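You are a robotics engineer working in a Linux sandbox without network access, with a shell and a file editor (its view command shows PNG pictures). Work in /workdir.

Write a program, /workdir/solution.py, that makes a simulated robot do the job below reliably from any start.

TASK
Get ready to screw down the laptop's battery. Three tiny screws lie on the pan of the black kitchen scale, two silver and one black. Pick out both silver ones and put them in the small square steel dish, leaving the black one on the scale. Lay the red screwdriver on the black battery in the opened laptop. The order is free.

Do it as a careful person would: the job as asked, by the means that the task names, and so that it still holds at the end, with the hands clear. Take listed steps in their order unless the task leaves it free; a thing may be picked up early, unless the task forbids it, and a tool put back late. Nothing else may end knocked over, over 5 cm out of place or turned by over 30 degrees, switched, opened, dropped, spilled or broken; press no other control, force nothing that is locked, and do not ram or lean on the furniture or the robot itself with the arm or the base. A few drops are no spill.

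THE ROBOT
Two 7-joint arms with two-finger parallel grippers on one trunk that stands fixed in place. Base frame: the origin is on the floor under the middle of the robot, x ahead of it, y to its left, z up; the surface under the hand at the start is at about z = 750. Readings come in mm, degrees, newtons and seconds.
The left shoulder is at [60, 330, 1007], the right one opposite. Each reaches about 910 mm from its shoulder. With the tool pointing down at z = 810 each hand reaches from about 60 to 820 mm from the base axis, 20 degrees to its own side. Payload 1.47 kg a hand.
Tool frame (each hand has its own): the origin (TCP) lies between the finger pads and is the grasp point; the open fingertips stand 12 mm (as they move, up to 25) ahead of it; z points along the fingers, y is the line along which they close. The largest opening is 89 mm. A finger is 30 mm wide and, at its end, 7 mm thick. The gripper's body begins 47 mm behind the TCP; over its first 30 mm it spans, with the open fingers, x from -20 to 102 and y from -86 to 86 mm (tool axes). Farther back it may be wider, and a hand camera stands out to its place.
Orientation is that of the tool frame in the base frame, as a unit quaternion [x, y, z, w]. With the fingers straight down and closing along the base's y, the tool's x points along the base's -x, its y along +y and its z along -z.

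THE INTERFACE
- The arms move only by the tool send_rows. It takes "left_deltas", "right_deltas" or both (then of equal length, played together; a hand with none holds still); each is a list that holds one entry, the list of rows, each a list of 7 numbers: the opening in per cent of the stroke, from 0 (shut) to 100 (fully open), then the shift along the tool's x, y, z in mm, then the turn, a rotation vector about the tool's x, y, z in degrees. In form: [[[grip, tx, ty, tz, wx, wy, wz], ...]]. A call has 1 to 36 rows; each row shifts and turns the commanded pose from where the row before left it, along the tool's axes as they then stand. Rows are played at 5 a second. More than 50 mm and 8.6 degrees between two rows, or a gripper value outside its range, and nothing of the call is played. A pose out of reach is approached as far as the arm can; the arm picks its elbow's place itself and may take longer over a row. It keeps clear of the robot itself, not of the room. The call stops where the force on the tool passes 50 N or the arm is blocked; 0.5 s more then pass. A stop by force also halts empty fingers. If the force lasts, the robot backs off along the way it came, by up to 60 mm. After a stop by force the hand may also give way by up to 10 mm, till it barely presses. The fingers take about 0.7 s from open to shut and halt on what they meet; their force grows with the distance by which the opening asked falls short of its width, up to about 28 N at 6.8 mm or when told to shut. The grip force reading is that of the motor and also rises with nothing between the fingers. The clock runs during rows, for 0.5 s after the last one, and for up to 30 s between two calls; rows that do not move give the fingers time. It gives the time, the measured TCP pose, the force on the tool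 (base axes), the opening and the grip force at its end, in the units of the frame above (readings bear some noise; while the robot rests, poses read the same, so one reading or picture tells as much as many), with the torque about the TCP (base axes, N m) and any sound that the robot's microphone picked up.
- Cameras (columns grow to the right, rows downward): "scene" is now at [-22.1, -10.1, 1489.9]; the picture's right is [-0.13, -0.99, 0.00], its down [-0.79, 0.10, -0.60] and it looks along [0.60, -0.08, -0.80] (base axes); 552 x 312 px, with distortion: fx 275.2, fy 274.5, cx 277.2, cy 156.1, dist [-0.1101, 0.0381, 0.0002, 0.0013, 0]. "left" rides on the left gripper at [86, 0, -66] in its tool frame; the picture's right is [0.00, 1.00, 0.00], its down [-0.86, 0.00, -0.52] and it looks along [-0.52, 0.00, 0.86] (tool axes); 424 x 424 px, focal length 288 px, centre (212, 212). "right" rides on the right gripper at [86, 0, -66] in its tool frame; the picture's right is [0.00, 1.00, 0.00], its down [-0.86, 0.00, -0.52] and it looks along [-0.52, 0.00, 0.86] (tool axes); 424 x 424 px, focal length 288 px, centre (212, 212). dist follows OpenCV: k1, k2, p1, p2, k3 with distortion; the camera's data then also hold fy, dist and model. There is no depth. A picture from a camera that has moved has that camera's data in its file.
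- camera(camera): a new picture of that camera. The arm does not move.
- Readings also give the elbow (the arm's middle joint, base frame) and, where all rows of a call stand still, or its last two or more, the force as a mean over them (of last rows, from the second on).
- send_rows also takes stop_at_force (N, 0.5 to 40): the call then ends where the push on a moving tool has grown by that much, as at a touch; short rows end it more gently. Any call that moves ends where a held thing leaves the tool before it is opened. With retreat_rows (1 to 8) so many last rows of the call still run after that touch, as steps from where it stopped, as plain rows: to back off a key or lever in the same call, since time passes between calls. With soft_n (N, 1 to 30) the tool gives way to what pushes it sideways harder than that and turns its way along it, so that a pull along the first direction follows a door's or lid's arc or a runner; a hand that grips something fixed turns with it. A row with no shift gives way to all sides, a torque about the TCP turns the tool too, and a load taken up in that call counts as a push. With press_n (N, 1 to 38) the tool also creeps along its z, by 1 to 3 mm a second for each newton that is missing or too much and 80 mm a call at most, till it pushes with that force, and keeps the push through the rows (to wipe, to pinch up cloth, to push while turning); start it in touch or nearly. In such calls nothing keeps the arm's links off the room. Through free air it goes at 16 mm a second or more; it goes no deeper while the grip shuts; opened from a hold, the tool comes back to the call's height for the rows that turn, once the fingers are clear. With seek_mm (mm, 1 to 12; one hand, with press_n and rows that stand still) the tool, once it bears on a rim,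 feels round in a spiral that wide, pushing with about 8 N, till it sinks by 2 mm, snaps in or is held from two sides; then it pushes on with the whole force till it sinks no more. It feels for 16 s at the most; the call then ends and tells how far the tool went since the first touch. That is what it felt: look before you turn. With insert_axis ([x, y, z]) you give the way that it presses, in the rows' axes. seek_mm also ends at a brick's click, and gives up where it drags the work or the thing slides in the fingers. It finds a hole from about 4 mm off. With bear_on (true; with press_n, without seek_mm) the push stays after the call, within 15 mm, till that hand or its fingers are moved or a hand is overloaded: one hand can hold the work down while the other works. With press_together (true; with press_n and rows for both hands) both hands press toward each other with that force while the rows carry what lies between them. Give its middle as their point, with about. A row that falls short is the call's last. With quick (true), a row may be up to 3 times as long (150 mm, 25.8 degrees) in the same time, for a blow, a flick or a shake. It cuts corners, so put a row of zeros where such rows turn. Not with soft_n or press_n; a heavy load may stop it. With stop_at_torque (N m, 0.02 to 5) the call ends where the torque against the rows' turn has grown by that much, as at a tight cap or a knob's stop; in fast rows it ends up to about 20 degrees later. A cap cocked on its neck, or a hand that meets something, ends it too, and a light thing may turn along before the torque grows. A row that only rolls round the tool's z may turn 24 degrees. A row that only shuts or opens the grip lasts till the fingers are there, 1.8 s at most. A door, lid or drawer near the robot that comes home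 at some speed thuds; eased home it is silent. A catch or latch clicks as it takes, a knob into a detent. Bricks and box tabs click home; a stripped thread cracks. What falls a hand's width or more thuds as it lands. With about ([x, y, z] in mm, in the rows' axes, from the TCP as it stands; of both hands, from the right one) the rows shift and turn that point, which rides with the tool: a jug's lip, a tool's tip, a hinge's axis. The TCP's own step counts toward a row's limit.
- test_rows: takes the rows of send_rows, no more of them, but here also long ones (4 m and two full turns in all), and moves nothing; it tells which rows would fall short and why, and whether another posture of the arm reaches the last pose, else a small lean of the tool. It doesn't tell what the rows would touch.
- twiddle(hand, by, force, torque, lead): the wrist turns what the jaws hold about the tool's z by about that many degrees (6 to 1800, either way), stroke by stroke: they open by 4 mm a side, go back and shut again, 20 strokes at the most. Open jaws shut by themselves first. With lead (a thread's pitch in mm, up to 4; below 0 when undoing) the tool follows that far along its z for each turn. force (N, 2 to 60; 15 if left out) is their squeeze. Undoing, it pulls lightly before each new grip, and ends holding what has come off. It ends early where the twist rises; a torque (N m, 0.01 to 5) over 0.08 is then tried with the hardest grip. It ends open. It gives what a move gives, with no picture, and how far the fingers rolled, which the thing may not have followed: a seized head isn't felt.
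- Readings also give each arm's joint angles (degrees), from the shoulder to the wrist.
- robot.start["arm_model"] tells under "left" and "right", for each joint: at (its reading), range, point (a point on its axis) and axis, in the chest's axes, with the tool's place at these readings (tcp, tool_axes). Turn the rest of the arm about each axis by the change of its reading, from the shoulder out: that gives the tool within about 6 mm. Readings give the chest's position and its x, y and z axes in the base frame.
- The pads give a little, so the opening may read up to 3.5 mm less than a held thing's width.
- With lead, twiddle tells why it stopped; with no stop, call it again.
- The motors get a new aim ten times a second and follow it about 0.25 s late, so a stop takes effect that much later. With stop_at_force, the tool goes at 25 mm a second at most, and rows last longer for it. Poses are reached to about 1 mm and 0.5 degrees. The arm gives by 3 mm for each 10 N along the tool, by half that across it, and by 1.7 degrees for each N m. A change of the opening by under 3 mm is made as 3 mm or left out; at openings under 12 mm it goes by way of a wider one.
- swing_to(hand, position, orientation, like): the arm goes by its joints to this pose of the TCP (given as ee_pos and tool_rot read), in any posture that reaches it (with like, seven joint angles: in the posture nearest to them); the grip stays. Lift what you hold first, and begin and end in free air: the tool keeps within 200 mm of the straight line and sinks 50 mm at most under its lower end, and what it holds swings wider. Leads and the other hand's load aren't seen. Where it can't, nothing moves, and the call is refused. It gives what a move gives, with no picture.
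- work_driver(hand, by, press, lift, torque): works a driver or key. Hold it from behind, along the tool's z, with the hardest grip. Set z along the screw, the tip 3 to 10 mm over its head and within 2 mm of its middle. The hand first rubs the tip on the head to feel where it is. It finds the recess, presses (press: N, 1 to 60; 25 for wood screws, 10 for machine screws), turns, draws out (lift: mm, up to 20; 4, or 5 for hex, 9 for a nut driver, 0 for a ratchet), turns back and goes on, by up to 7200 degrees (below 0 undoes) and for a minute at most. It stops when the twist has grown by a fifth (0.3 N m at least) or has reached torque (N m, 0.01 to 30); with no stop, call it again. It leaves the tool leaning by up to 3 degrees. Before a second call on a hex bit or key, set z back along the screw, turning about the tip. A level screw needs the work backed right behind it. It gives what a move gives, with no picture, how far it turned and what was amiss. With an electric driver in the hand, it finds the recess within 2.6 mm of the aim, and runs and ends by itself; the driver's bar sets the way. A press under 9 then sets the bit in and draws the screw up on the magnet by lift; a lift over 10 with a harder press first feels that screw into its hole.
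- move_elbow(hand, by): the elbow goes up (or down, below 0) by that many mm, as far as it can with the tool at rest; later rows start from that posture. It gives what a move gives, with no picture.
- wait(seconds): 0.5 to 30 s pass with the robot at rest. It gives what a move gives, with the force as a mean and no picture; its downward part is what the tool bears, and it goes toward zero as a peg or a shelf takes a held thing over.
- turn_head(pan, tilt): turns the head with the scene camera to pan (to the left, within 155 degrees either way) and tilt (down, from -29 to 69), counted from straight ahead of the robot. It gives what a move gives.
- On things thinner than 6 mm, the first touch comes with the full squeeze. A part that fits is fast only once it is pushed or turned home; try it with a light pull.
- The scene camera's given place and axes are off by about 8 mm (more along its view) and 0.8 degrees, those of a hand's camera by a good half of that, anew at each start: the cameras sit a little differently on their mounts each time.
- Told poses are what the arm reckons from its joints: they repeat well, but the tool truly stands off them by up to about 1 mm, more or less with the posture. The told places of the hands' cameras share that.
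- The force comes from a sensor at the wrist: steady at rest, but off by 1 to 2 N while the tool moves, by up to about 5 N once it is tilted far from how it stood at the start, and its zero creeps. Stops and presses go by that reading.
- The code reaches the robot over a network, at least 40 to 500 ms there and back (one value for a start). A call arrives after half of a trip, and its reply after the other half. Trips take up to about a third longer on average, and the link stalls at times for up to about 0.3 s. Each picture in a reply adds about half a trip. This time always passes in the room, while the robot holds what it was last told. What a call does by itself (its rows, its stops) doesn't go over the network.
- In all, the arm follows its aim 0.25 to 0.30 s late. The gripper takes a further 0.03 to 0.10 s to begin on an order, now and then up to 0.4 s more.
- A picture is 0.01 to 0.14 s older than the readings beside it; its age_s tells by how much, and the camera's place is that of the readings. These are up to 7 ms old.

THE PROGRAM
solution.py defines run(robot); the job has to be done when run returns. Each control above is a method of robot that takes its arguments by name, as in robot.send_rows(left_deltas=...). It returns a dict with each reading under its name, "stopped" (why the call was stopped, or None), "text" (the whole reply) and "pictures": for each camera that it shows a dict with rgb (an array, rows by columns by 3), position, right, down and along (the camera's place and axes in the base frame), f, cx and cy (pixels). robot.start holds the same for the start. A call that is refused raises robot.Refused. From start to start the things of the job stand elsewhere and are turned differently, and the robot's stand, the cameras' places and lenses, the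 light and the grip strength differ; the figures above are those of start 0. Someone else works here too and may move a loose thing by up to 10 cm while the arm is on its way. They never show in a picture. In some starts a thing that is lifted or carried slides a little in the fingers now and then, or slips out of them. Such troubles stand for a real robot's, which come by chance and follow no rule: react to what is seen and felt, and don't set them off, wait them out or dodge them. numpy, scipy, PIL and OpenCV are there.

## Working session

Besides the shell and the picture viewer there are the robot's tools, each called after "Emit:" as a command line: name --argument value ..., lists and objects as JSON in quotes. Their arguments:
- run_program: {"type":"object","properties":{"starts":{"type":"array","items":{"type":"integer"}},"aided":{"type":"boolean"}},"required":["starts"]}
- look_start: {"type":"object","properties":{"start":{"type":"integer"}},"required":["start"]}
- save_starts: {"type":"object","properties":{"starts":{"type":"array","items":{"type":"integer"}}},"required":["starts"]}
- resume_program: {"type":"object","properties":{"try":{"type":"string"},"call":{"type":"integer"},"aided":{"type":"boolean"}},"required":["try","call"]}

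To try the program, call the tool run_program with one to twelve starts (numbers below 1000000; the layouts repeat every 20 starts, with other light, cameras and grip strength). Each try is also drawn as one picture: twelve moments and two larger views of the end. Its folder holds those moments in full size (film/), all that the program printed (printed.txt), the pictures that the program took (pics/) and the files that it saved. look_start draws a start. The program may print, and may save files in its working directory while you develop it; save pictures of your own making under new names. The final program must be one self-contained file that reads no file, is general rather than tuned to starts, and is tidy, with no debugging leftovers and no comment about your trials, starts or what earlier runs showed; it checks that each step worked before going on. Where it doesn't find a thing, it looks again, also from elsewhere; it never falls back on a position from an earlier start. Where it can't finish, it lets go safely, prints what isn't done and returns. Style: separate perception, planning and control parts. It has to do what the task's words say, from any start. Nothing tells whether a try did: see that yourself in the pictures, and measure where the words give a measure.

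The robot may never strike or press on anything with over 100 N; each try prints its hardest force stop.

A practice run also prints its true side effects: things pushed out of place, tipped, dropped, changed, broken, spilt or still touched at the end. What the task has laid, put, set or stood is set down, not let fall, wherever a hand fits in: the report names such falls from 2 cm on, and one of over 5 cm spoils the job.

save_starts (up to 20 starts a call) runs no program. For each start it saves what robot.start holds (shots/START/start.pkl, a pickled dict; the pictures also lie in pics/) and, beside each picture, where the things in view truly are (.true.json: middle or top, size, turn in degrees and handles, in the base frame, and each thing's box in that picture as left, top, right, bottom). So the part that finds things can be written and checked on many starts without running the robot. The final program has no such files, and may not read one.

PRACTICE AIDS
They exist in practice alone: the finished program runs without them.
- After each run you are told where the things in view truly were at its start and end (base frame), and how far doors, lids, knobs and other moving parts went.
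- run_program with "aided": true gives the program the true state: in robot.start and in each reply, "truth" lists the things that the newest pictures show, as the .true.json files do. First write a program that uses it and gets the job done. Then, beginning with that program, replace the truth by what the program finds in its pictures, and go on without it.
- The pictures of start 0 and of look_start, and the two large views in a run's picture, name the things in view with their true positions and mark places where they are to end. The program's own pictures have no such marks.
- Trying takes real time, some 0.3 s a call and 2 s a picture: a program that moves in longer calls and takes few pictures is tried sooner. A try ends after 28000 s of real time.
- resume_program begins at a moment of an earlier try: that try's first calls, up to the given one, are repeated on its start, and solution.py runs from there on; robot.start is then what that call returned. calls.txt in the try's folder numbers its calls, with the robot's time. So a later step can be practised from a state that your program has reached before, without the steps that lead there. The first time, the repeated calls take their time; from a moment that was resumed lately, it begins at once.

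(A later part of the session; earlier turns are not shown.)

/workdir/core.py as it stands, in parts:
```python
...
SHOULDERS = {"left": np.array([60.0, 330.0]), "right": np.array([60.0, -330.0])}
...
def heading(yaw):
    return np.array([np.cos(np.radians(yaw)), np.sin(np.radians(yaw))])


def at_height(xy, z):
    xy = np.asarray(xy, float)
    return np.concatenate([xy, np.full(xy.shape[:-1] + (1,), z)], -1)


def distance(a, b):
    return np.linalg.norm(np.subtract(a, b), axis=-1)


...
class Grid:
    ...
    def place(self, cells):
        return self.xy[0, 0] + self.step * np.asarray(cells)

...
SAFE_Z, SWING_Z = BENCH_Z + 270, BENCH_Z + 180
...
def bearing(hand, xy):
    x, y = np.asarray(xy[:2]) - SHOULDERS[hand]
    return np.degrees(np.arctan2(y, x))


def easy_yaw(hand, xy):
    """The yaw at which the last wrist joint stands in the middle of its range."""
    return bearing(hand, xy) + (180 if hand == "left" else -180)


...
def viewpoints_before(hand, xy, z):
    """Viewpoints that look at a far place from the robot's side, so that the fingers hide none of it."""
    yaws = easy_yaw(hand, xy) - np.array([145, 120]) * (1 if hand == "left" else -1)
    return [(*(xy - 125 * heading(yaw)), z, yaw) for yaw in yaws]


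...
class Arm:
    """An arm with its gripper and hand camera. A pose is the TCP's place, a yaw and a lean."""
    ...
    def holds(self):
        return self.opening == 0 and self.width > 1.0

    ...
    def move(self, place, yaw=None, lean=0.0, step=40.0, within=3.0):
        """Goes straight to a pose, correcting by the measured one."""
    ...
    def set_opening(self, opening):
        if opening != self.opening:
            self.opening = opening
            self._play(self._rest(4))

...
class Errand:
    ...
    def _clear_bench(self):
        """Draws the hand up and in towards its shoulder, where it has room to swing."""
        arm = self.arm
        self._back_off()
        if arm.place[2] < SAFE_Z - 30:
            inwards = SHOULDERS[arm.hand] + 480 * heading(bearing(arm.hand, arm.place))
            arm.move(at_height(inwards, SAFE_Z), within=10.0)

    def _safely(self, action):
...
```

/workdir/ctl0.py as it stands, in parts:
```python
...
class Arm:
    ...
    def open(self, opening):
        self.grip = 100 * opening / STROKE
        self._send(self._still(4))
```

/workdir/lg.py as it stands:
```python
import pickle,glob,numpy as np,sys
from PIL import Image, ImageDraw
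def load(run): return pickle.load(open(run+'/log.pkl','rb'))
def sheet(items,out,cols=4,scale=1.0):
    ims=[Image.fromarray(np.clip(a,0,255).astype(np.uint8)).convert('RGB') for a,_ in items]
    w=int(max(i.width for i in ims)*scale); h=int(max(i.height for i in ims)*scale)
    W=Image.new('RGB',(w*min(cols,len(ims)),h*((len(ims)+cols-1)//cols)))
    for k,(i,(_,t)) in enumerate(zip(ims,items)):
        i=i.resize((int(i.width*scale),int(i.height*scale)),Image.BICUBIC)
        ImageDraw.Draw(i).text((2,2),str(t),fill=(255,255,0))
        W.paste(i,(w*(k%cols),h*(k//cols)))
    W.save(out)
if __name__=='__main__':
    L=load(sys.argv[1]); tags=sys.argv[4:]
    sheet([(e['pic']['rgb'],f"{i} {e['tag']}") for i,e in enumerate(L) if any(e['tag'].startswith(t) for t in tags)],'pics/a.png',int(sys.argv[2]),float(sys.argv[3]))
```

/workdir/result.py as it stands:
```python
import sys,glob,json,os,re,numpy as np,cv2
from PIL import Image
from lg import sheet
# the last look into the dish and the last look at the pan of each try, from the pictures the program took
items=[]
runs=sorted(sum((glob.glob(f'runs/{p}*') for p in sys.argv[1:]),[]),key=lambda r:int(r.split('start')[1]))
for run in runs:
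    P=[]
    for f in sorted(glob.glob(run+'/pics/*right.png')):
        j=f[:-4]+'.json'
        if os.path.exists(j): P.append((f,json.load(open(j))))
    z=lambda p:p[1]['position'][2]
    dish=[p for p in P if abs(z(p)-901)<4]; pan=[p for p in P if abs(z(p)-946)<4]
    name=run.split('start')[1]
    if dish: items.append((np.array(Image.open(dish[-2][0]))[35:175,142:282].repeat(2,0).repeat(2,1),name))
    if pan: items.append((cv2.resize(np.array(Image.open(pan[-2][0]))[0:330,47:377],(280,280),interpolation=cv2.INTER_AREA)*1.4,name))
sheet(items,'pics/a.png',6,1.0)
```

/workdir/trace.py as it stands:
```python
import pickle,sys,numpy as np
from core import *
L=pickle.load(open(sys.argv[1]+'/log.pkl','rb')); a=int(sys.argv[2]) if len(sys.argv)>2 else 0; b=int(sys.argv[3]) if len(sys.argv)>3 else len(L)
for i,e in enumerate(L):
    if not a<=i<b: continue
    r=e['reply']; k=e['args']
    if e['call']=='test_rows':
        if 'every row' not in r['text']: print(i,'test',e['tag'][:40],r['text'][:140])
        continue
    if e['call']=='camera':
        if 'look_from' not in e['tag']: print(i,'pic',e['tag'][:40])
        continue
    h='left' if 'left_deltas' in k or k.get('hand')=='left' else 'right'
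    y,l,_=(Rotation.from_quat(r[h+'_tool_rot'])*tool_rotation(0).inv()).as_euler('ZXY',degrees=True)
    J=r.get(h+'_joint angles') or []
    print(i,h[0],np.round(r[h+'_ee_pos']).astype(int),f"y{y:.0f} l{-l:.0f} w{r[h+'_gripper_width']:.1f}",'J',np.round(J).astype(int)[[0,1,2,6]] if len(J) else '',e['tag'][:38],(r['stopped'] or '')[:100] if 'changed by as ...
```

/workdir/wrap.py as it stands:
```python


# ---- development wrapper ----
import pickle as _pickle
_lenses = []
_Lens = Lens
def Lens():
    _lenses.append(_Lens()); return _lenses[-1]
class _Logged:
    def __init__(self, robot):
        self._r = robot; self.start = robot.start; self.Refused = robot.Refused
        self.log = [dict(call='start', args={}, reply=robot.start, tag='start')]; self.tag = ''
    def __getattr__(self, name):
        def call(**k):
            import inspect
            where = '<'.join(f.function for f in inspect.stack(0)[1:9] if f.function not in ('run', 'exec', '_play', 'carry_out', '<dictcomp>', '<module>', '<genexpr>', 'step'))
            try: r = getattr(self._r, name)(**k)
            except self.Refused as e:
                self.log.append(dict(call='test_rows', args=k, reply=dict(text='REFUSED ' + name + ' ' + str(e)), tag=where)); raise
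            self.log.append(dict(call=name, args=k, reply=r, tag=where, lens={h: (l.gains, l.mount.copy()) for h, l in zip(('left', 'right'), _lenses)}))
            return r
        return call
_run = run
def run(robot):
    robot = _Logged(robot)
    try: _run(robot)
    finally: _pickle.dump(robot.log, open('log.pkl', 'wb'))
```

Emit:
run_program --starts '[61,62,63,64,65,66,67,68,69,70]'

```text
start 61: the program ran to its end; ended at 257 s after 180 calls; force stops 0; side effects: none; picture: runs/009_start61/film.png
truly, at the start (base frame, mm): steel screw dish middle [495.0, -390.0, 765.0], turned -178.0 degrees; red precision screwdriver middle [675.0, 174.0, 762.0], turned -94.0 degrees; fitted laptop battery middle [755.0, 69.0, 764.0], turned -94.0 degrees; kitchen scale middle [480.0, 0.0, 759.0], turned -90.0 degrees; kitchen scale tare button middle [394.0, -55.0, 769.0], slid to -0.0 (shut 0.0, open 2.0); red screwdriver's swivel cap middle [670.0, 99.0, 762.0], turned to -0.0 degrees (shut 0.0, open 360.0); compartment screw box middle [751.0, 351.0, 767.0], turned -76.0 degrees
truly, at the end (base frame, mm): steel screw dish middle [495.0, -390.0, 765.0], turned -178.0 degrees; red precision screwdriver middle [751.0, 88.0, 777.0], turned -94.0 degrees; fitted laptop battery middle [755.0, 69.0, 764.0], turned -94.0 degrees; kitchen scale tare button middle [394.0, -55.0, 769.0], slid to -0.0 (shut 0.0, open 2.0); screw box lid middle [715.0, 495.0, 855.0], turned to 125.6 degrees (shut 0.0, open 185.0); laptop bottom cover middle [709.0, -407.0, 752.0], turned -95.0 degrees; kitchen scale middle [480.0, 0.0, 759.0], turned -90.0 degrees
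truly, parts that move: kitchen scale tare button slides from 0 (shut) to 2 (open) mm: -0 at the start, -0 to -0 on the way, -0 at the end; red screwdriver's swivel cap turns from 0 (shut) to 360 (open) degrees: -0 at the start, -0 to -0 on the way, 0 at the end; laptop screen turns from 0 (shut) to 130 (open) degrees: -0 at the start, -0 to -0 on the way, -0 at the end; right laptop fan turns from 0 (shut) to 360 (open) degrees: 0 at the start, 0 to 0 on the way, 0 at the end; left laptop fan turns from 0 (shut) to 360 (open) degrees: 0 at the start, 0 to 0 on the way, 0 at the end; top tower drawer slides from 0 (shut) to 105 (open) mm: 0 at the start, 0 to 0 on the way, 0 at the end; fourth tower drawer slides from 0 (shut) to 105 (open) mm: 0 at the start, 0 to 0 on the way, 0 at the end; screw box lid turns from 0 (shut) to 185 (open) degrees: 125.6 at the start, 125.6 to 125.6 on the way, 125.6 at the end
Done: lay the red screwdriver on the battery
Done: put both silver screws in the dish

start 62: the program ran to its end; ended at 427 s after 386 calls; force stops 0; side effects: none; picture: runs/009_start62/film.png
truly, at the start (base frame, mm): steel screw dish middle [552.0, -148.0, 765.0], turned 164.0 degrees; red precision screwdriver middle [725.0, 174.0, 762.0], turned -94.0 degrees; fitted laptop battery middle [805.0, 69.0, 764.0], turned -94.0 degrees; kitchen scale tare button middle [444.0, -55.0, 769.0], slid to -0.0 (shut 0.0, open 2.0); kitchen scale middle [530.0, 0.0, 759.0], turned -90.0 degrees
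truly, at the end (base frame, mm): steel screw dish middle [552.0, -148.0, 765.0], turned 164.0 degrees; red precision screwdriver middle [725.0, 174.0, 762.0], turned -94.0 degrees; fitted laptop battery middle [805.0, 69.0, 764.0], turned -94.0 degrees; kitchen scale tare button middle [444.0, -55.0, 769.0], slid to -0.0 (shut 0.0, open 2.0); screw box lid middle [765.0, 495.0, 855.0], turned to 125.6 degrees (shut 0.0, open 185.0)
truly, parts that move: kitchen scale tare button slides from 0 (shut) to 2 (open) mm: -0 at the start, -0 to -0 on the way, -0 at the end; red screwdriver's swivel cap turns from 0 (shut) to 360 (open) degrees: -0 at the start, -0 to -0 on the way, -0 at the end; laptop screen turns from 0 (shut) to 130 (open) degrees: -0 at the start, -0 to -0 on the way, -0 at the end; right laptop fan turns from 0 (shut) to 360 (open) degrees: 0 at the start, 0 to 0 on the way, 0 at the end; left laptop fan turns from 0 (shut) to 360 (open) degrees: 0 at the start, 0 to 0 on the way, 0 at the end; screw box lid turns from 0 (shut) to 185 (open) degrees: 125.6 at the start, 125.6 to 125.6 on the way, 125.6 at the end; top tower drawer slides from 0 (shut) to 105 (open) mm: 0 at the start, 0 to 0 on the way, 0 at the end; fourth tower drawer slides from 0 (shut) to 105 (open) mm: 0 at the start, 0 to 0 on the way, 0 at the end
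Trying again to lay the red screwdriver on the battery: no viewpoint is within reach
Trying again to lay the red screwdriver on the battery: no viewpoint is within reach
Trying again to lay the red screwdriver on the battery: no viewpoint is within reach
Trying again to lay the red screwdriver on the battery: no viewpoint is within reach
Trying again to lay the red screwdriver on the battery: no viewpoint is within reach
Trying again to lay the red screwdriver on the battery: no viewpoint is within reach
Trying again to lay the red screwdriver on the battery: no viewpoint is within reach
Trying again to lay the red screwdriver on the battery: no viewpoint is within reach
Trying again to lay the red screwdriver on the battery: no viewpoint is within reach
Trying again to lay the red screwdriver on the battery: no viewpoint is within reach
Trying again to lay the red screwdriver on the battery: no viewpoint is within reach
Trying again to lay the red screwdriver on the battery: no viewpoint is within reach
Trying again to lay the red screwdriver on the battery: no viewpoint is within reach
Trying again to lay the red screwdriver on the battery: no viewpoint is within reach
Trying again to lay the red screwdriver on the battery: no viewpoint is within reach
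Trying again to lay the red screwdriver on the battery: no viewpoint is within reach
Not done: lay the red screwdriver on the battery (no viewpoint is within reach)
Done: put both silver screws in the dish

start 63: the program ran to its end; ended at 258 s after 172 calls; force stops 0; side effects: none; picture: runs/009_start63/film.png
truly, at the start (base frame, mm): steel screw dish middle [391.0, -259.0, 765.0], turned -174.0 degrees; red precision screwdriver middle [625.0, 224.0, 762.0], turned -94.0 degrees; fitted laptop battery middle [705.0, 119.0, 764.0], turned -94.0 degrees; kitchen scale tare button middle [344.0, -5.0, 769.0], slid to -0.0 (shut 0.0, open 2.0); kitchen scale middle [430.0, 50.0, 759.0], turned -90.0 degrees; red screwdriver's swivel cap middle [620.0, 149.0, 762.0], turned to -0.0 degrees (shut 0.0, open 360.0); laptop bottom cover middle [659.0, -357.0, 752.0], turned -95.0 degrees
truly, at the end (base frame, mm): steel screw dish middle [391.0, -259.0, 765.0], turned -174.0 degrees; red precision screwdriver middle [697.0, 136.0, 777.0], turned -95.0 degrees; fitted laptop battery middle [705.0, 119.0, 764.0], turned -94.0 degrees; screw box lid middle [665.0, 545.0, 855.0], turned to 125.6 degrees (shut 0.0, open 185.0); laptop bottom cover middle [659.0, -357.0, 752.0], turned -95.0 degrees; kitchen scale middle [430.0, 50.0, 759.0], turned -90.0 degrees; compartment screw box middle [701.0, 401.0, 767.0], turned -76.0 degrees; kitchen scale tare button middle [344.0, -5.0, 769.0], slid to -0.0 (shut 0.0, open 2.0)
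truly, parts that move: kitchen scale tare button slides from 0 (shut) to 2 (open) mm: -0 at the start, -0 to -0 on the way, -0 at the end; red screwdriver's swivel cap turns from 0 (shut) to 360 (open) degrees: -0 at the start, -0 to -0 on the way, -0 at the end; laptop screen turns from 0 (shut) to 130 (open) degrees: -0 at the start, -0 to -0 on the way, -0 at the end; right laptop fan turns from 0 (shut) to 360 (open) degrees: 0 at the start, 0 to 0 on the way, -0 at the end; orange screwdriver's swivel cap turns from 0 (shut) to 360 (open) degrees: 0 at the start, 0 to 0 on the way, 0 at the end; left laptop fan turns from 0 (shut) to 360 (open) degrees: 0 at the start, 0 to 0 on the way, -0 at the end; top tower drawer slides from 0 (shut) to 105 (open) mm: 0 at the start, 0 to 0 on the way, 0 at the end; fourth tower drawer slides from 0 (shut) to 105 (open) mm: 0 at the start, 0 to 0 on the way, 0 at the end
Done: lay the red screwdriver on the battery
Done: put both silver screws in the dish

start 64: the program ran to its end; ended at 308 s after 183 calls; force stops 0; side effects: none; picture: runs/009_start64/film.png
truly, at the start (base frame, mm): steel screw dish middle [509.0, -264.0, 765.0], turned 13.0 degrees; red precision screwdriver middle [675.0, 224.0, 762.0], turned -94.0 degrees; fitted laptop battery middle [755.0, 119.0, 764.0], turned -94.0 degrees; kitchen scale tare button middle [394.0, -5.0, 769.0], slid to -0.0 (shut 0.0, open 2.0); kitchen scale middle [480.0, 50.0, 759.0], turned -90.0 degrees; red screwdriver's swivel cap middle [670.0, 149.0, 762.0], turned to -0.0 degrees (shut 0.0, open 360.0)
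truly, at the end (base frame, mm): steel screw dish middle [455.0, -253.0, 765.0], turned 14.0 degrees; red precision screwdriver middle [750.0, 135.0, 777.0], turned -94.0 degrees; fitted laptop battery middle [755.0, 119.0, 764.0], turned -94.0 degrees; kitchen scale middle [480.0, 50.0, 759.0], turned -90.0 degrees; screw box lid middle [715.0, 545.0, 855.0], turned to 125.6 degrees (shut 0.0, open 185.0); kitchen scale tare button middle [394.0, -5.0, 769.0], slid to -0.0 (shut 0.0, open 2.0); laptop bottom cover middle [709.0, -357.0, 752.0], turned -95.0 degrees
truly, parts that move: kitchen scale tare button slides from 0 (shut) to 2 (open) mm: -0 at the start, -0 to -0 on the way, -0 at the end; red screwdriver's swivel cap turns from 0 (shut) to 360 (open) degrees: -0 at the start, -0 to -0 on the way, -0 at the end; laptop screen turns from 0 (shut) to 130 (open) degrees: -0 at the start, -0 to -0 on the way, -0 at the end; right laptop fan turns from 0 (shut) to 360 (open) degrees: 0 at the start, 0 to 0 on the way, 0 at the end; orange screwdriver's swivel cap turns from 0 (shut) to 360 (open) degrees: 0 at the start, 0 to 0 on the way, 0 at the end; left laptop fan turns from 0 (shut) to 360 (open) degrees: 0 at the start, 0 to 0 on the way, 0 at the end; top tower drawer slides from 0 (shut) to 105 (open) mm: 0 at the start, 0 to 0 on the way, 0 at the end; fourth tower drawer slides from 0 (shut) to 105 (open) mm: 0 at the start, 0 to 0 on the way, 0 at the end
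Done: lay the red screwdriver on the battery
Done: put both silver screws in the dish

start 65: the program ran to its end; ended at 243 s after 185 calls; force stops 0; side effects: none; picture: runs/009_start65/film.png
truly, at the start (base frame, mm): steel screw dish middle [420.0, -386.0, 765.0], turned -163.0 degrees; red precision screwdriver middle [625.0, 124.0, 762.0], turned -94.0 degrees; fitted laptop battery middle [705.0, 19.0, 764.0], turned -94.0 degrees; kitchen scale tare button middle [344.0, -105.0, 769.0], slid to -0.0 (shut 0.0, open 2.0); kitchen scale middle [430.0, -50.0, 759.0], turned -90.0 degrees; red screwdriver's swivel cap middle [620.0, 49.0, 762.0], turned to -0.0 degrees (shut 0.0, open 360.0)
truly, at the end (base frame, mm): steel screw dish middle [420.0, -386.0, 765.0], turned -163.0 degrees; red precision screwdriver middle [699.0, 37.0, 777.0], turned -94.0 degrees; fitted laptop battery middle [705.0, 19.0, 764.0], turned -94.0 degrees; screw box lid middle [665.0, 445.0, 855.0], turned to 125.6 degrees (shut 0.0, open 185.0); port board middle [672.0, 370.0, 755.0], turned 25.0 degrees; kitchen scale middle [430.0, -50.0, 759.0], turned -90.0 degrees; large hinge plate middle [676.0, 353.0, 754.0], turned -73.0 degrees; laptop bottom cover middle [659.0, -457.0, 752.0], turned -95.0 degrees; compartment screw box middle [701.0, 301.0, 767.0], turned -76.0 degrees; small coin cell middle [692.0, 374.0, 754.0], turned -76.0 degrees
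truly, parts that move: kitchen scale tare button slides from 0 (shut) to 2 (open) mm: -0 at the start, -0 to -0 on the way, -0 at the end; red screwdriver's swivel cap turns from 0 (shut) to 360 (open) degrees: -0 at the start, -0 to -0 on the way, 0 at the end; laptop screen turns from 0 (shut) to 130 (open) degrees: -0 at the start, -0 to -0 on the way, -0 at the end; top tower drawer slides from 0 (shut) to 105 (open) mm: 0 at the start, 0 to 0 on the way, 0 at the end; left laptop fan turns from 0 (shut) to 360 (open) degrees: 0 at the start, 0 to 0 on the way, -0 at the end; fourth tower drawer slides from 0 (shut) to 105 (open) mm: 0 at the start, 0 to 0 on the way, 0 at the end; middle tower drawer slides from 0 (shut) to 105 (open) mm: 0 at the start, 0 to 0 on the way, 0 at the end; screw box lid turns from 0 (shut) to 185 (open) degrees: 125.6 at the start, 125.6 to 125.6 on the way, 125.6 at the end
Done: lay the red screwdriver on the battery
Done: put both silver screws in the dish

start 66: the program ran to its end; ended at 284 s after 185 calls; force stops 0; side effects: none; picture: runs/009_start66/film.png
truly, at the start (base frame, mm): steel screw dish middle [536.0, -147.0, 765.0], turned 70.0 degrees; red precision screwdriver middle [675.0, 224.0, 762.0], turned -94.0 degrees; fitted laptop battery middle [755.0, 119.0, 764.0], turned -94.0 degrees; kitchen scale tare button middle [394.0, -5.0, 769.0], slid to -0.0 (shut 0.0, open 2.0); kitchen scale middle [480.0, 50.0, 759.0], turned -90.0 degrees; red screwdriver's swivel cap middle [670.0, 149.0, 762.0], turned to -0.0 degrees (shut 0.0, open 360.0); orange screwdriver middle [778.0, -70.0, 758.0], turned -7.0 degrees; laptop bottom cover middle [709.0, -357.0, 752.0], turned -95.0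 degrees
truly, at the end (base frame, mm): steel screw dish middle [536.0, -147.0, 765.0], turned 70.0 degrees; red precision screwdriver middle [746.0, 133.0, 777.0], turned -94.0 degrees; fitted laptop battery middle [755.0, 119.0, 764.0], turned -94.0 degrees; kitchen scale middle [480.0, 50.0, 759.0], turned -90.0 degrees; laptop bottom cover middle [709.0, -357.0, 752.0], turned -95.0 degrees
truly, parts that move: kitchen scale tare button slides from 0 (shut) to 2 (open) mm: -0 at the start, -0 to -0 on the way, -0 at the end; red screwdriver's swivel cap turns from 0 (shut) to 360 (open) degrees: -0 at the start, -0 to -0 on the way, -0 at the end; laptop screen turns from 0 (shut) to 130 (open) degrees: -0 at the start, -0 to -0 on the way, -0 at the end; right laptop fan turns from 0 (shut) to 360 (open) degrees: 0 at the start, 0 to 0 on the way, -0 at the end; orange screwdriver's swivel cap turns from 0 (shut) to 360 (open) degrees: 0 at the start, 0 to 0 on the way, 0 at the end; left laptop fan turns from 0 (shut) to 360 (open) degrees: 0 at the start, 0 to 0 on the way, -0 at the end; top tower drawer slides from 0 (shut) to 105 (open) mm: 0 at the start, 0 to 0 on the way, 0 at the end; fourth tower drawer slides from 0 (shut) to 105 (open) mm: 0 at the start, 0 to 0 on the way, 0 at the end
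Done: lay the red screwdriver on the battery
Done: put both silver screws in the dish

start 67: the program ran to its end; ended at 247 s after 169 calls; force stops 0; side effects: none; picture: runs/009_start67/film.png
truly, at the start (base frame, mm): steel screw dish middle [378.0, -366.0, 765.0], turned -79.0 degrees; red precision screwdriver middle [625.0, 174.0, 762.0], turned -94.0 degrees; fitted laptop battery middle [705.0, 69.0, 764.0], turned -94.0 degrees; kitchen scale tare button middle [344.0, -55.0, 769.0], slid to -0.0 (shut 0.0, open 2.0); kitchen scale middle [430.0, 0.0, 759.0], turned -90.0 degrees; red screwdriver's swivel cap middle [620.0, 99.0, 762.0], turned to -0.0 degrees (shut 0.0, open 360.0); laptop bottom cover middle [659.0, -407.0, 752.0], turned -95.0 degrees; orange screwdriver middle [728.0, -120.0, 758.0], turned -7.0 degrees; screw box lid middle [665.0, 495.0, 855.0], turned to 125.6 degrees (shut 0.0, open 185.0)
truly, at the end (base frame, mm): steel screw dish middle [378.0, -366.0, 765.0], turned -79.0 degrees; red precision screwdriver middle [697.0, 84.0, 777.0], turned -94.0 degrees; fitted laptop battery middle [705.0, 69.0, 764.0], turned -94.0 degrees; screw box lid middle [665.0, 495.0, 855.0], turned to 125.6 degrees (shut 0.0, open 185.0); laptop bottom cover middle [659.0, -407.0, 752.0], turned -95.0 degrees; compartment screw box middle [701.0, 351.0, 767.0], turned -76.0 degrees; kitchen scale middle [430.0, 0.0, 759.0], turned -90.0 degrees
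truly, parts that move: kitchen scale tare button slides from 0 (shut) to 2 (open) mm: -0 at the start, -0 to -0 on the way, -0 at the end; red screwdriver's swivel cap turns from 0 (shut) to 360 (open) degrees: -0 at the start, -0 to -0 on the way, -0 at the end; screw box lid turns from 0 (shut) to 185 (open) degrees: 125.6 at the start, 125.6 to 125.6 on the way, 125.6 at the end; laptop screen turns from 0 (shut) to 130 (open) degrees: -0 at the start, -0 to -0 on the way, -0 at the end; right laptop fan turns from 0 (shut) to 360 (open) degrees: 0 at the start, 0 to 0 on the way, 0 at the end; left laptop fan turns from 0 (shut) to 360 (open) degrees: 0 at the start, 0 to 0 on the way, 0 at the end; top tower drawer slides from 0 (shut) to 105 (open) mm: 0 at the start, 0 to 0 on the way, 0 at the end; fourth tower drawer slides from 0 (shut) to 105 (open) mm: 0 at the start, 0 to 0 on the way, 0 at the end
Done: lay the red screwdriver on the battery
Done: put both silver screws in the dish

start 68: the program ran to its end; ended at 250 s after 169 calls; force stops 0; side effects: none; picture: runs/009_start68/film.png
truly, at the start (base frame, mm): steel screw dish middle [484.0, -400.0, 765.0], turned 6.0 degrees; red precision screwdriver middle [625.0, 174.0, 762.0], turned -94.0 degrees; fitted laptop battery middle [705.0, 69.0, 764.0], turned -94.0 degrees; kitchen scale middle [430.0, 0.0, 759.0], turned -90.0 degrees; red screwdriver's swivel cap middle [620.0, 99.0, 762.0], turned to -0.0 degrees (shut 0.0, open 360.0); kitchen scale tare button middle [344.0, -55.0, 769.0], slid to -0.0 (shut 0.0, open 2.0); compartment screw box middle [701.0, 351.0, 767.0], turned -76.0 degrees; laptop screen middle [758.0, 79.0, 754.0], turned to -0.0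 degrees (shut 0.0, open 130.0); opened laptop middle [758.0, 79.0, 762.0], turned -94.0 degrees; large hinge plate middle [676.0, 403.0, 754.0], turned -73.0 degrees; screw box lid middle [665.0, 495.0, 855.0], turned to 125.6 degrees (shut 0.0, open 185.0); port board middle [672.0, 420.0, 755.0], turned 25.0 degrees
truly, at the end (base frame, mm): steel screw dish middle [484.0, -400.0, 765.0], turned 6.0 degrees; red precision screwdriver middle [697.0, 83.0, 777.0], turned -95.0 degrees; fitted laptop battery middle [705.0, 69.0, 764.0], turned -94.0 degrees; screw box lid middle [665.0, 495.0, 855.0], turned to 125.6 degrees (shut 0.0, open 185.0); laptop bottom cover middle [659.0, -407.0, 752.0], turned -95.0 degrees; large hinge plate middle [676.0, 403.0, 754.0], turned -73.0 degrees; compartment screw box middle [701.0, 351.0, 767.0], turned -76.0 degrees; small coin cell middle [692.0, 424.0, 754.0], turned -76.0 degrees; kitchen scale middle [430.0, 0.0, 759.0], turned -90.0 degrees
truly, parts that move: red screwdriver's swivel cap turns from 0 (shut) to 360 (open) degrees: -0 at the start, -0 to 0.1 on the way, 0.1 at the end; kitchen scale tare button slides from 0 (shut) to 2 (open) mm: -0 at the start, -0 to -0 on the way, -0 at the end; laptop screen turns from 0 (shut) to 130 (open) degrees: -0 at the start, -0 to -0 on the way, -0 at the end; screw box lid turns from 0 (shut) to 185 (open) degrees: 125.6 at the start, 125.6 to 125.6 on the way, 125.6 at the end; right laptop fan turns from 0 (shut) to 360 (open) degrees: 0 at the start, 0 to 0 on the way, -0 at the end; left laptop fan turns from 0 (shut) to 360 (open) degrees: 0 at the start, 0 to 0 on the way, -0 at the end; fourth tower drawer slides from 0 (shut) to 105 (open) mm: 0 at the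 start, 0 to 0 on the way, 0 at the end; orange screwdriver's swivel cap turns from 0 (shut) to 360 (open) degrees: 0 at the start, 0 to 0 on the way, 0 at the end
Done: lay the red screwdriver on the battery
Done: put both silver screws in the dish

start 69: the program ran to its end; ended at 230 s after 168 calls; force stops 0; side effects: none; picture: runs/009_start69/film.png
truly, at the start (base frame, mm): steel screw dish middle [562.0, -337.0, 765.0], turned 126.0 degrees; red precision screwdriver middle [725.0, 224.0, 762.0], turned -94.0 degrees; fitted laptop battery middle [805.0, 119.0, 764.0], turned -94.0 degrees; kitchen scale tare button middle [444.0, -5.0, 769.0], slid to -0.0 (shut 0.0, open 2.0); kitchen scale middle [530.0, 50.0, 759.0], turned -90.0 degrees; red screwdriver's swivel cap middle [720.0, 149.0, 762.0], turned to -0.0 degrees (shut 0.0, open 360.0)
truly, at the end (base frame, mm): steel screw dish middle [562.0, -337.0, 765.0], turned 126.0 degrees; red precision screwdriver middle [801.0, 137.0, 777.0], turned -95.0 degrees; fitted laptop battery middle [805.0, 119.0, 764.0], turned -94.0 degrees; kitchen scale middle [530.0, 50.0, 759.0], turned -90.0 degrees
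truly, parts that move: kitchen scale tare button slides from 0 (shut) to 2 (open) mm: -0 at the start, -0 to -0 on the way, -0 at the end; red screwdriver's swivel cap turns from 0 (shut) to 360 (open) degrees: -0 at the start, -0 to -0 on the way, 0 at the end; laptop screen turns from 0 (shut) to 130 (open) degrees: -0 at the start, -0 to -0 on the way, -0 at the end; right laptop fan turns from 0 (shut) to 360 (open) degrees: 0 at the start, 0 to 0 on the way, 0 at the end; orange screwdriver's swivel cap turns from 0 (shut) to 360 (open) degrees: 0 at the start, 0 to 0 on the way, 0 at the end; left laptop fan turns from 0 (shut) to 360 (open) degrees: 0 at the start, 0 to 0 on the way, 0 at the end; top tower drawer slides from 0 (shut) to 105 (open) mm: 0 at the start, 0 to 0 on the way, 0 at the end; fourth tower drawer slides from 0 (shut) to 105 (open) mm: 0 at the start, 0 to 0 on the way, 0 at the end
Done: lay the red screwdriver on the battery
Done: put both silver screws in the dish

start 70: the program ran to its end; ended at 474 s after 384 calls; force stops 0; side effects: none; picture: runs/009_start70/film.png
truly, at the start (base frame, mm): steel screw dish middle [494.0, -241.0, 765.0], turned -2.0 degrees; red precision screwdriver middle [725.0, 174.0, 762.0], turned -94.0 degrees; fitted laptop battery middle [805.0, 69.0, 764.0], turned -94.0 degrees; kitchen scale tare button middle [444.0, -55.0, 769.0], slid to -0.0 (shut 0.0, open 2.0); kitchen scale middle [530.0, 0.0, 759.0], turned -90.0 degrees; red screwdriver's swivel cap middle [720.0, 99.0, 762.0], turned to -0.0 degrees (shut 0.0, open 360.0)
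truly, at the end (base frame, mm): steel screw dish middle [494.0, -241.0, 765.0], turned -2.0 degrees; red precision screwdriver middle [725.0, 174.0, 762.0], turned -94.0 degrees; fitted laptop battery middle [805.0, 69.0, 764.0], turned -94.0 degrees; kitchen scale tare button middle [444.0, -55.0, 769.0], slid to -0.0 (shut 0.0, open 2.0); screw box lid middle [765.0, 495.0, 855.0], turned to 125.6 degrees (shut 0.0, open 185.0)
truly, parts that move: kitchen scale tare button slides from 0 (shut) to 2 (open) mm: -0 at the start, -0 to -0 on the way, -0 at the end; red screwdriver's swivel cap turns from 0 (shut) to 360 (open) degrees: -0 at the start, -0 to -0 on the way, -0 at the end; laptop screen turns from 0 (shut) to 130 (open) degrees: -0 at the start, -0 to -0 on the way, -0 at the end; right laptop fan turns from 0 (shut) to 360 (open) degrees: 0 at the start, 0 to 0 on the way, 0 at the end; left laptop fan turns from 0 (shut) to 360 (open) degrees: 0 at the start, 0 to 0 on the way, 0 at the end; screw box lid turns from 0 (shut) to 185 (open) degrees: 125.6 at the start, 125.6 to 125.6 on the way, 125.6 at the end; top tower drawer slides from 0 (shut) to 105 (open) mm: 0 at the start, 0 to 0 on the way, 0 at the end; fourth tower drawer slides from 0 (shut) to 105 (open) mm: 0 at the start, 0 to 0 on the way, 0 at the end
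Trying again to lay the red screwdriver on the battery: no viewpoint is within reach
Trying again to lay the red screwdriver on the battery: no viewpoint is within reach
Trying again to lay the red screwdriver on the battery: no viewpoint is within reach
Trying again to lay the red screwdriver on the battery: no viewpoint is within reach
Trying again to lay the red screwdriver on the battery: no viewpoint is within reach
Trying again to lay the red screwdriver on the battery: no viewpoint is within reach
Trying again to lay the red screwdriver on the battery: no viewpoint is within reach
Trying again to lay the red screwdriver on the battery: no viewpoint is within reach
Trying again to lay the red screwdriver on the battery: no viewpoint is within reach
Trying again to lay the red screwdriver on the battery: no viewpoint is within reach
Trying again to lay the red screwdriver on the battery: no viewpoint is within reach
Trying again to lay the red screwdriver on the battery: no viewpoint is within reach
Trying again to lay the red screwdriver on the battery: no viewpoint is within reach
Trying again to lay the red screwdriver on the battery: no viewpoint is within reach
Trying again to lay the red screwdriver on the battery: no viewpoint is within reach
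Trying again to lay the red screwdriver on the battery: no viewpoint is within reach
Not done: lay the red screwdriver on the battery (no viewpoint is within reach)
Done: put both silver screws in the dish
```

```bash
cd /workdir && python - <<'E'
s=open('core.py').read()
def rep(a,b):
    global s
    assert s.count(a)==1,(s.count(a),a)
    s=s.replace(a,b)
rep('''    return [(*(xy - 125 * heading(yaw)), z, yaw) for yaw in yaws]
''','''    return [(*drawn_in(hand, xy - 125 * heading(yaw), 650), z, yaw) for yaw in yaws]
''')
rep('''def easy_yaw(hand, xy):''','''def drawn_in(hand, xy, radius):
    """The nearest place that lies within this radius of the shoulder."""
    return SHOULDERS[hand] + min(radius, distance(xy, SHOULDERS[hand])) * heading(bearing(hand, xy))


def easy_yaw(hand, xy):''')
rep('''            inwards = SHOULDERS[arm.hand] + 480 * heading(bearing(arm.hand, arm.place))
            arm.move(at_height(inwards, SAFE_Z), within=10.0)
''','''            arm.move(at_height(drawn_in(arm.hand, arm.place[:2], 480), SAFE_Z), within=10.0)
''')
open('core.py','w').write(s)
E
python trace.py runs/009_start69 0 75; python result.py 009
```

```text
0 r [ 438 -149 1040] y-0 l-0 w88.8 J [  83  -19  -50 -141] start  
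1 r [ 399 -330 1050] y-90 l0 w88.8 J [  1 -27  -1 -90] swing<park<_run_code<_run_module_as_ma  
2 l [ 590   70 1010] y10 l-0 w88.8 J [  12   24   19 -140] swing<views_from_above<surveys<search<  
4 l [ 590   70 1010] y10 l-0 w88.8 J [  12   24   19 -139] move<look_from<views_from_above<survey  
7 l [600 190 968] y60 l0 w88.8 J [   6   17    9 -104] move<look_from<views_from_above<survey  
10 l [560 120 951] y130 l0 w88.8 J [ 18  15   5 -26] move<look_from<views_from_above<survey  
13 l [541 150 960] y-130 l0 w88.8 J [24  9 -3 70] move<look_from<views_from_above<survey  
15 l [ 509  162 1021] y-130 l-0 w88.8 J [24  0 -3 70] move<_clear_bench<views_from_above<_lo  
16 l [686  76 990] y19 l0 w88.8 J [  20   50    6 -138] swing<views_from_above<_look_at_batter  
18 l [688  77 990] y19 l0 w88.8 J [  20   50    6 -138] move<look_from<views_from_above<_look_  
20 test reaches<look_from<views_from_above<_look left hand would fall short: row 1, 2 (row 1: the arm is stretched; short by 19.0 mm and 8.0 degrees; no clear posture reaches the last pose 
23 l [724 207 859] y85 l-0 w88.8 J [ 16  49  -9 -88] move<_pick  
24 pic look<_pick<_run_code
25 l [724 207 859] y85 l-0 w29.7 J [ 16  48  -9 -88] set_opening<_pick  
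26 l [725 205 812] y86 l0 w29.7 J [ 16  51  -8 -87] move<_pick  
27 pic look<_pick<_run_code
28 l [724 206 778] y86 l0 w29.7 J [ 16  54  -8 -87] advance<feel_down<_pick  
29 l [724 206 778] y86 l0 w21.2 J [ 16  54  -8 -87] set_opening<_pick  
30 l [725 206 812] y86 l-0 w21.2 J [ 16  52 -10 -88] move<rise_to<_pick  
31 test reaches<_least_lean<_lay left hand would fall short: row 2 (row 2: the arm is stretched; short by 62.0 mm and 0.0 degrees; no clear posture reaches the last pose fro
32 test reaches<_least_lean<_lay left hand would fall short: row 2 (row 2: the arm is stretched; short by 12.0 mm and 1.0 degrees; no clear posture reaches the last pose fro
33 test reaches<_least_lean<_lay left hand would fall short: row 1, 2 (row 1: the arm is stretched; short by 21.0 mm and 2.0 degrees; no clear posture reaches the last pose 
36 l [785 120 810] y85 l20 w21.2 J [ 24  55 -11 -80] move<_lay  
37 pic look<_lay<_run_code
38 l [790 120 796] y85 l20 w21.2 J [ 23  58 -10 -80] advance<feel_down<_lay TOUCH 
39 l [790 119 796] y85 l20 w21.2 J [ 23  58 -10 -80] advance<feel_down<_lay  
40 l [790 119 797] y85 l20 w29.7 J [ 23  58 -10 -80] set_opening<_lay  
41 l [773 121 844] y85 l20 w29.9 J [ 24  49 -11 -80] advance<_lay  
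42 l [773 121 843] y85 l20 w88.8 J [ 24  49 -11 -80] set_opening<_back_off<_clear_bench<vie  
43 l [ 520  194 1020] y85 l0 w88.8 J [ 27   0 -10 -78] move<_clear_bench<views_from_above<_lo  
44 l [687  78 990] y19 l-0 w88.8 J [  22   50    1 -139] swing<views_from_above<_look_at_batter  
46 l [687  76 990] y19 l-0 w88.8 J [  22   50    1 -138] move<look_from<views_from_above<_look_  
48 test reaches<look_from<views_from_above<_look left hand would fall short: row 1, 2 (row 1: the arm is stretched; short by 17.0 mm and 8.0 degrees; no clear posture reaches the last pose 
49 l [ 504  150 1020] y19 l0 w88.8 J [  19    0    3 -139] move<_clear_bench<_safely<park  
50 l [ 400  340 1049] y90 l-0 w88.8 J [ -1 -27  -1 -91] swing<park<_run_code<_run_module_as_ma  
51 r [ 450 -300 1000] y-40 l-0 w88.8 J [   6  -16   -1 -135] swing<views_from_above<surveys<search  
53 r [ 450 -300 1001] y-40 l-0 w88.8 J [   5  -16   -1 -135] move<look_from<views_from_above<survey  
56 r [ 499 -170  969] y-150 l-0 w88.8 J [  5   0  15 -10] move<look_from<views_from_above<survey  
59 r [ 440 -150  989] y90 l-0 w88.8 J [  2 -11  21 112] move<look_from<views_from_above<survey  
62 r [ 585 -296  835] y59 l0 w88.8 J [ -6  20  10 128] move<look_from<_views_of<_look_in_dish  
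65 r [ 516 -334  835] y180 l-0 w88.8 J [-27  10  27   5] move<look_from<_views_of<_look_in_dish  
68 r [ 583 -374  835] y-61 l-0 w88.8 J [ -42   26   41 -109] move<look_from<_views_of<_look_in_dish  
71 r [527  49 881] y-16 l0 w88.8 J [   2   41   50 -106] move<look_from<_views_of<_look_at_pan  
74 r [529  50 880] y-99 l-0 w88.8 J [ 11  35  36 -28] move<look_from<_views_of<_look_at_pan  
```

View /workdir/pics/a.png

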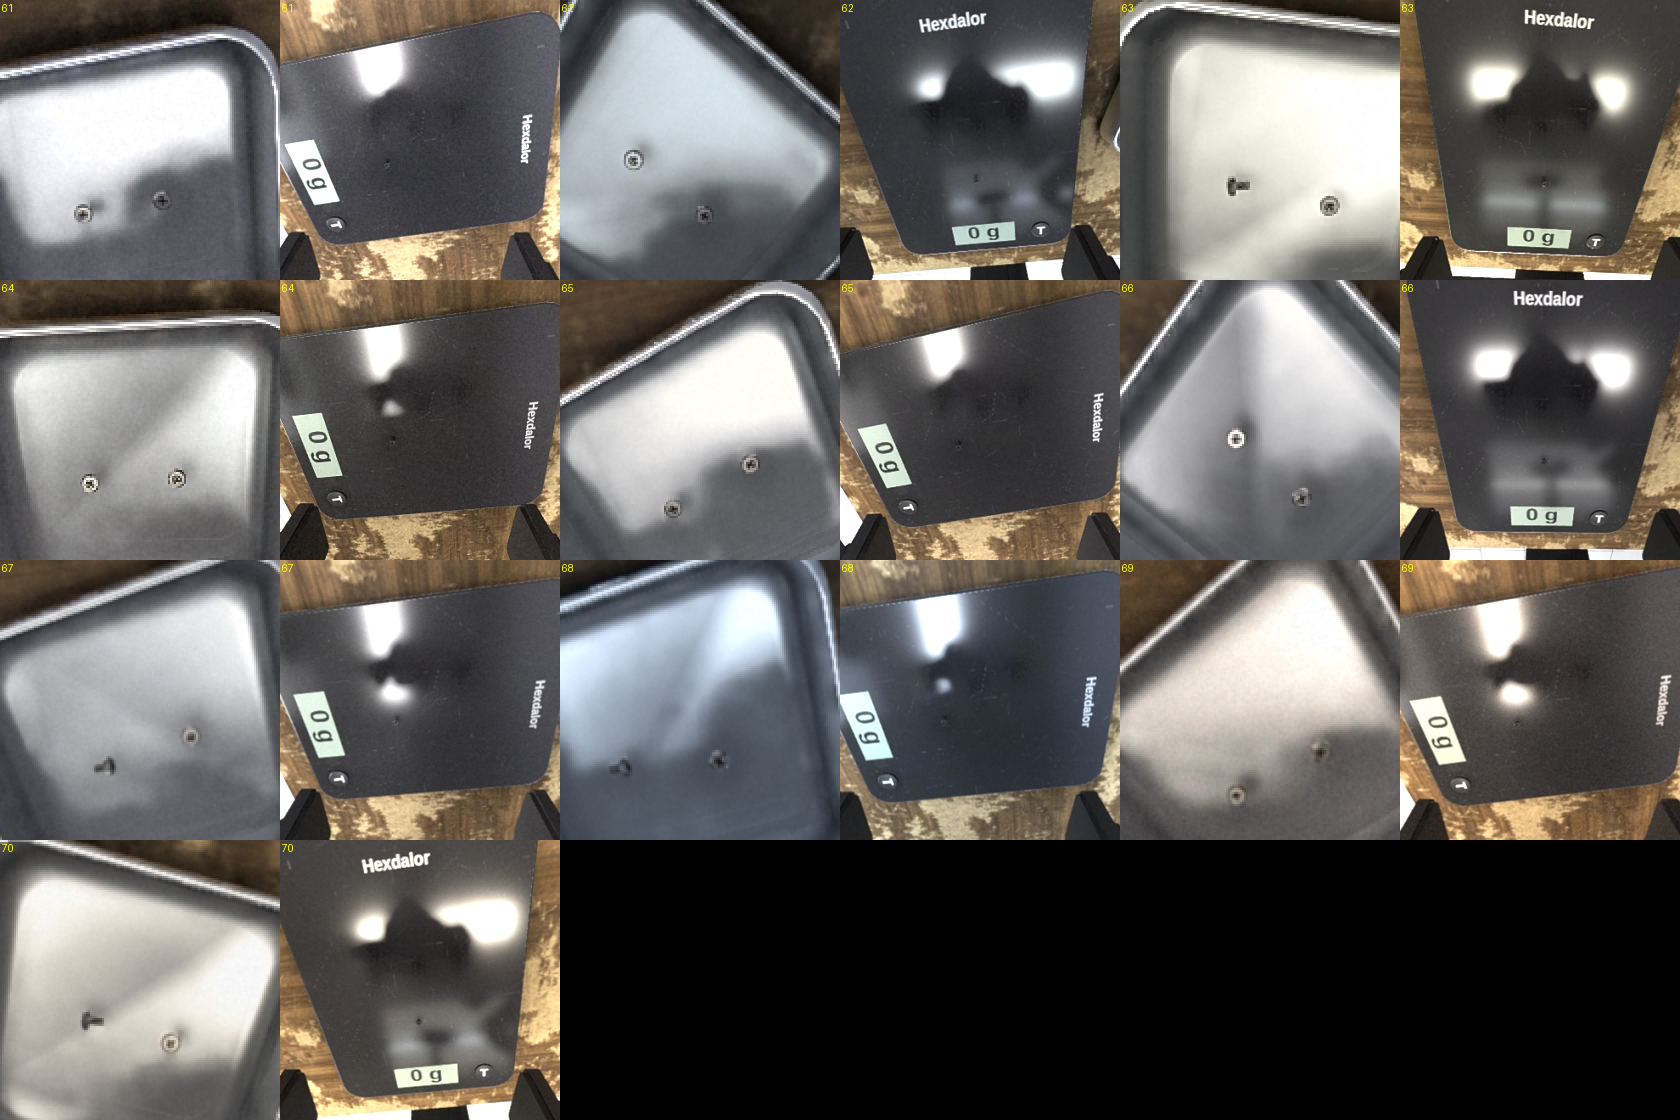

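```bash
cd /workdir && cat > inject.py <<'E'

# ---- development: fault injection ----
import inspect as _inspect
_move = Arm.move
_done = set()
def _faulty_move(self, place, yaw=None, lean=0.0, step=40.0, within=3.0):
    caller = _inspect.stack(0)[1].function
    key = int(abs(self.robot.start['left_ee_pos'][0]) * 10)
    if caller in ('_put_in_dish', '_lay') and caller not in _done and self.holds():
        _done.add(caller)
        part = {'_put_in_dish': SCREW_PARTS, '_lay': DRIVER_PARTS}[caller]
        part = part[key % len(part)]
        _move(self, self.place + part * (np.asarray(place) - self.place), self.yaw + part * (yaw - self.yaw), part * lean, step, within)
        self.set_opening(self.width + 12); self.set_opening(0.0)
        print('INJECTED', caller, part, np.round(self.place))
    _move(self, place, yaw, lean, step, within)
Arm.move = _faulty_move
SCREW_PARTS = (0.05, 0.5, 0.6, 0.7, 1.0)
DRIVER_PARTS = (0.05, 0.3, 0.4, 0.5)
E
cat core.py wrap.py inject.py > solution.py
```

```text
(no output)
```

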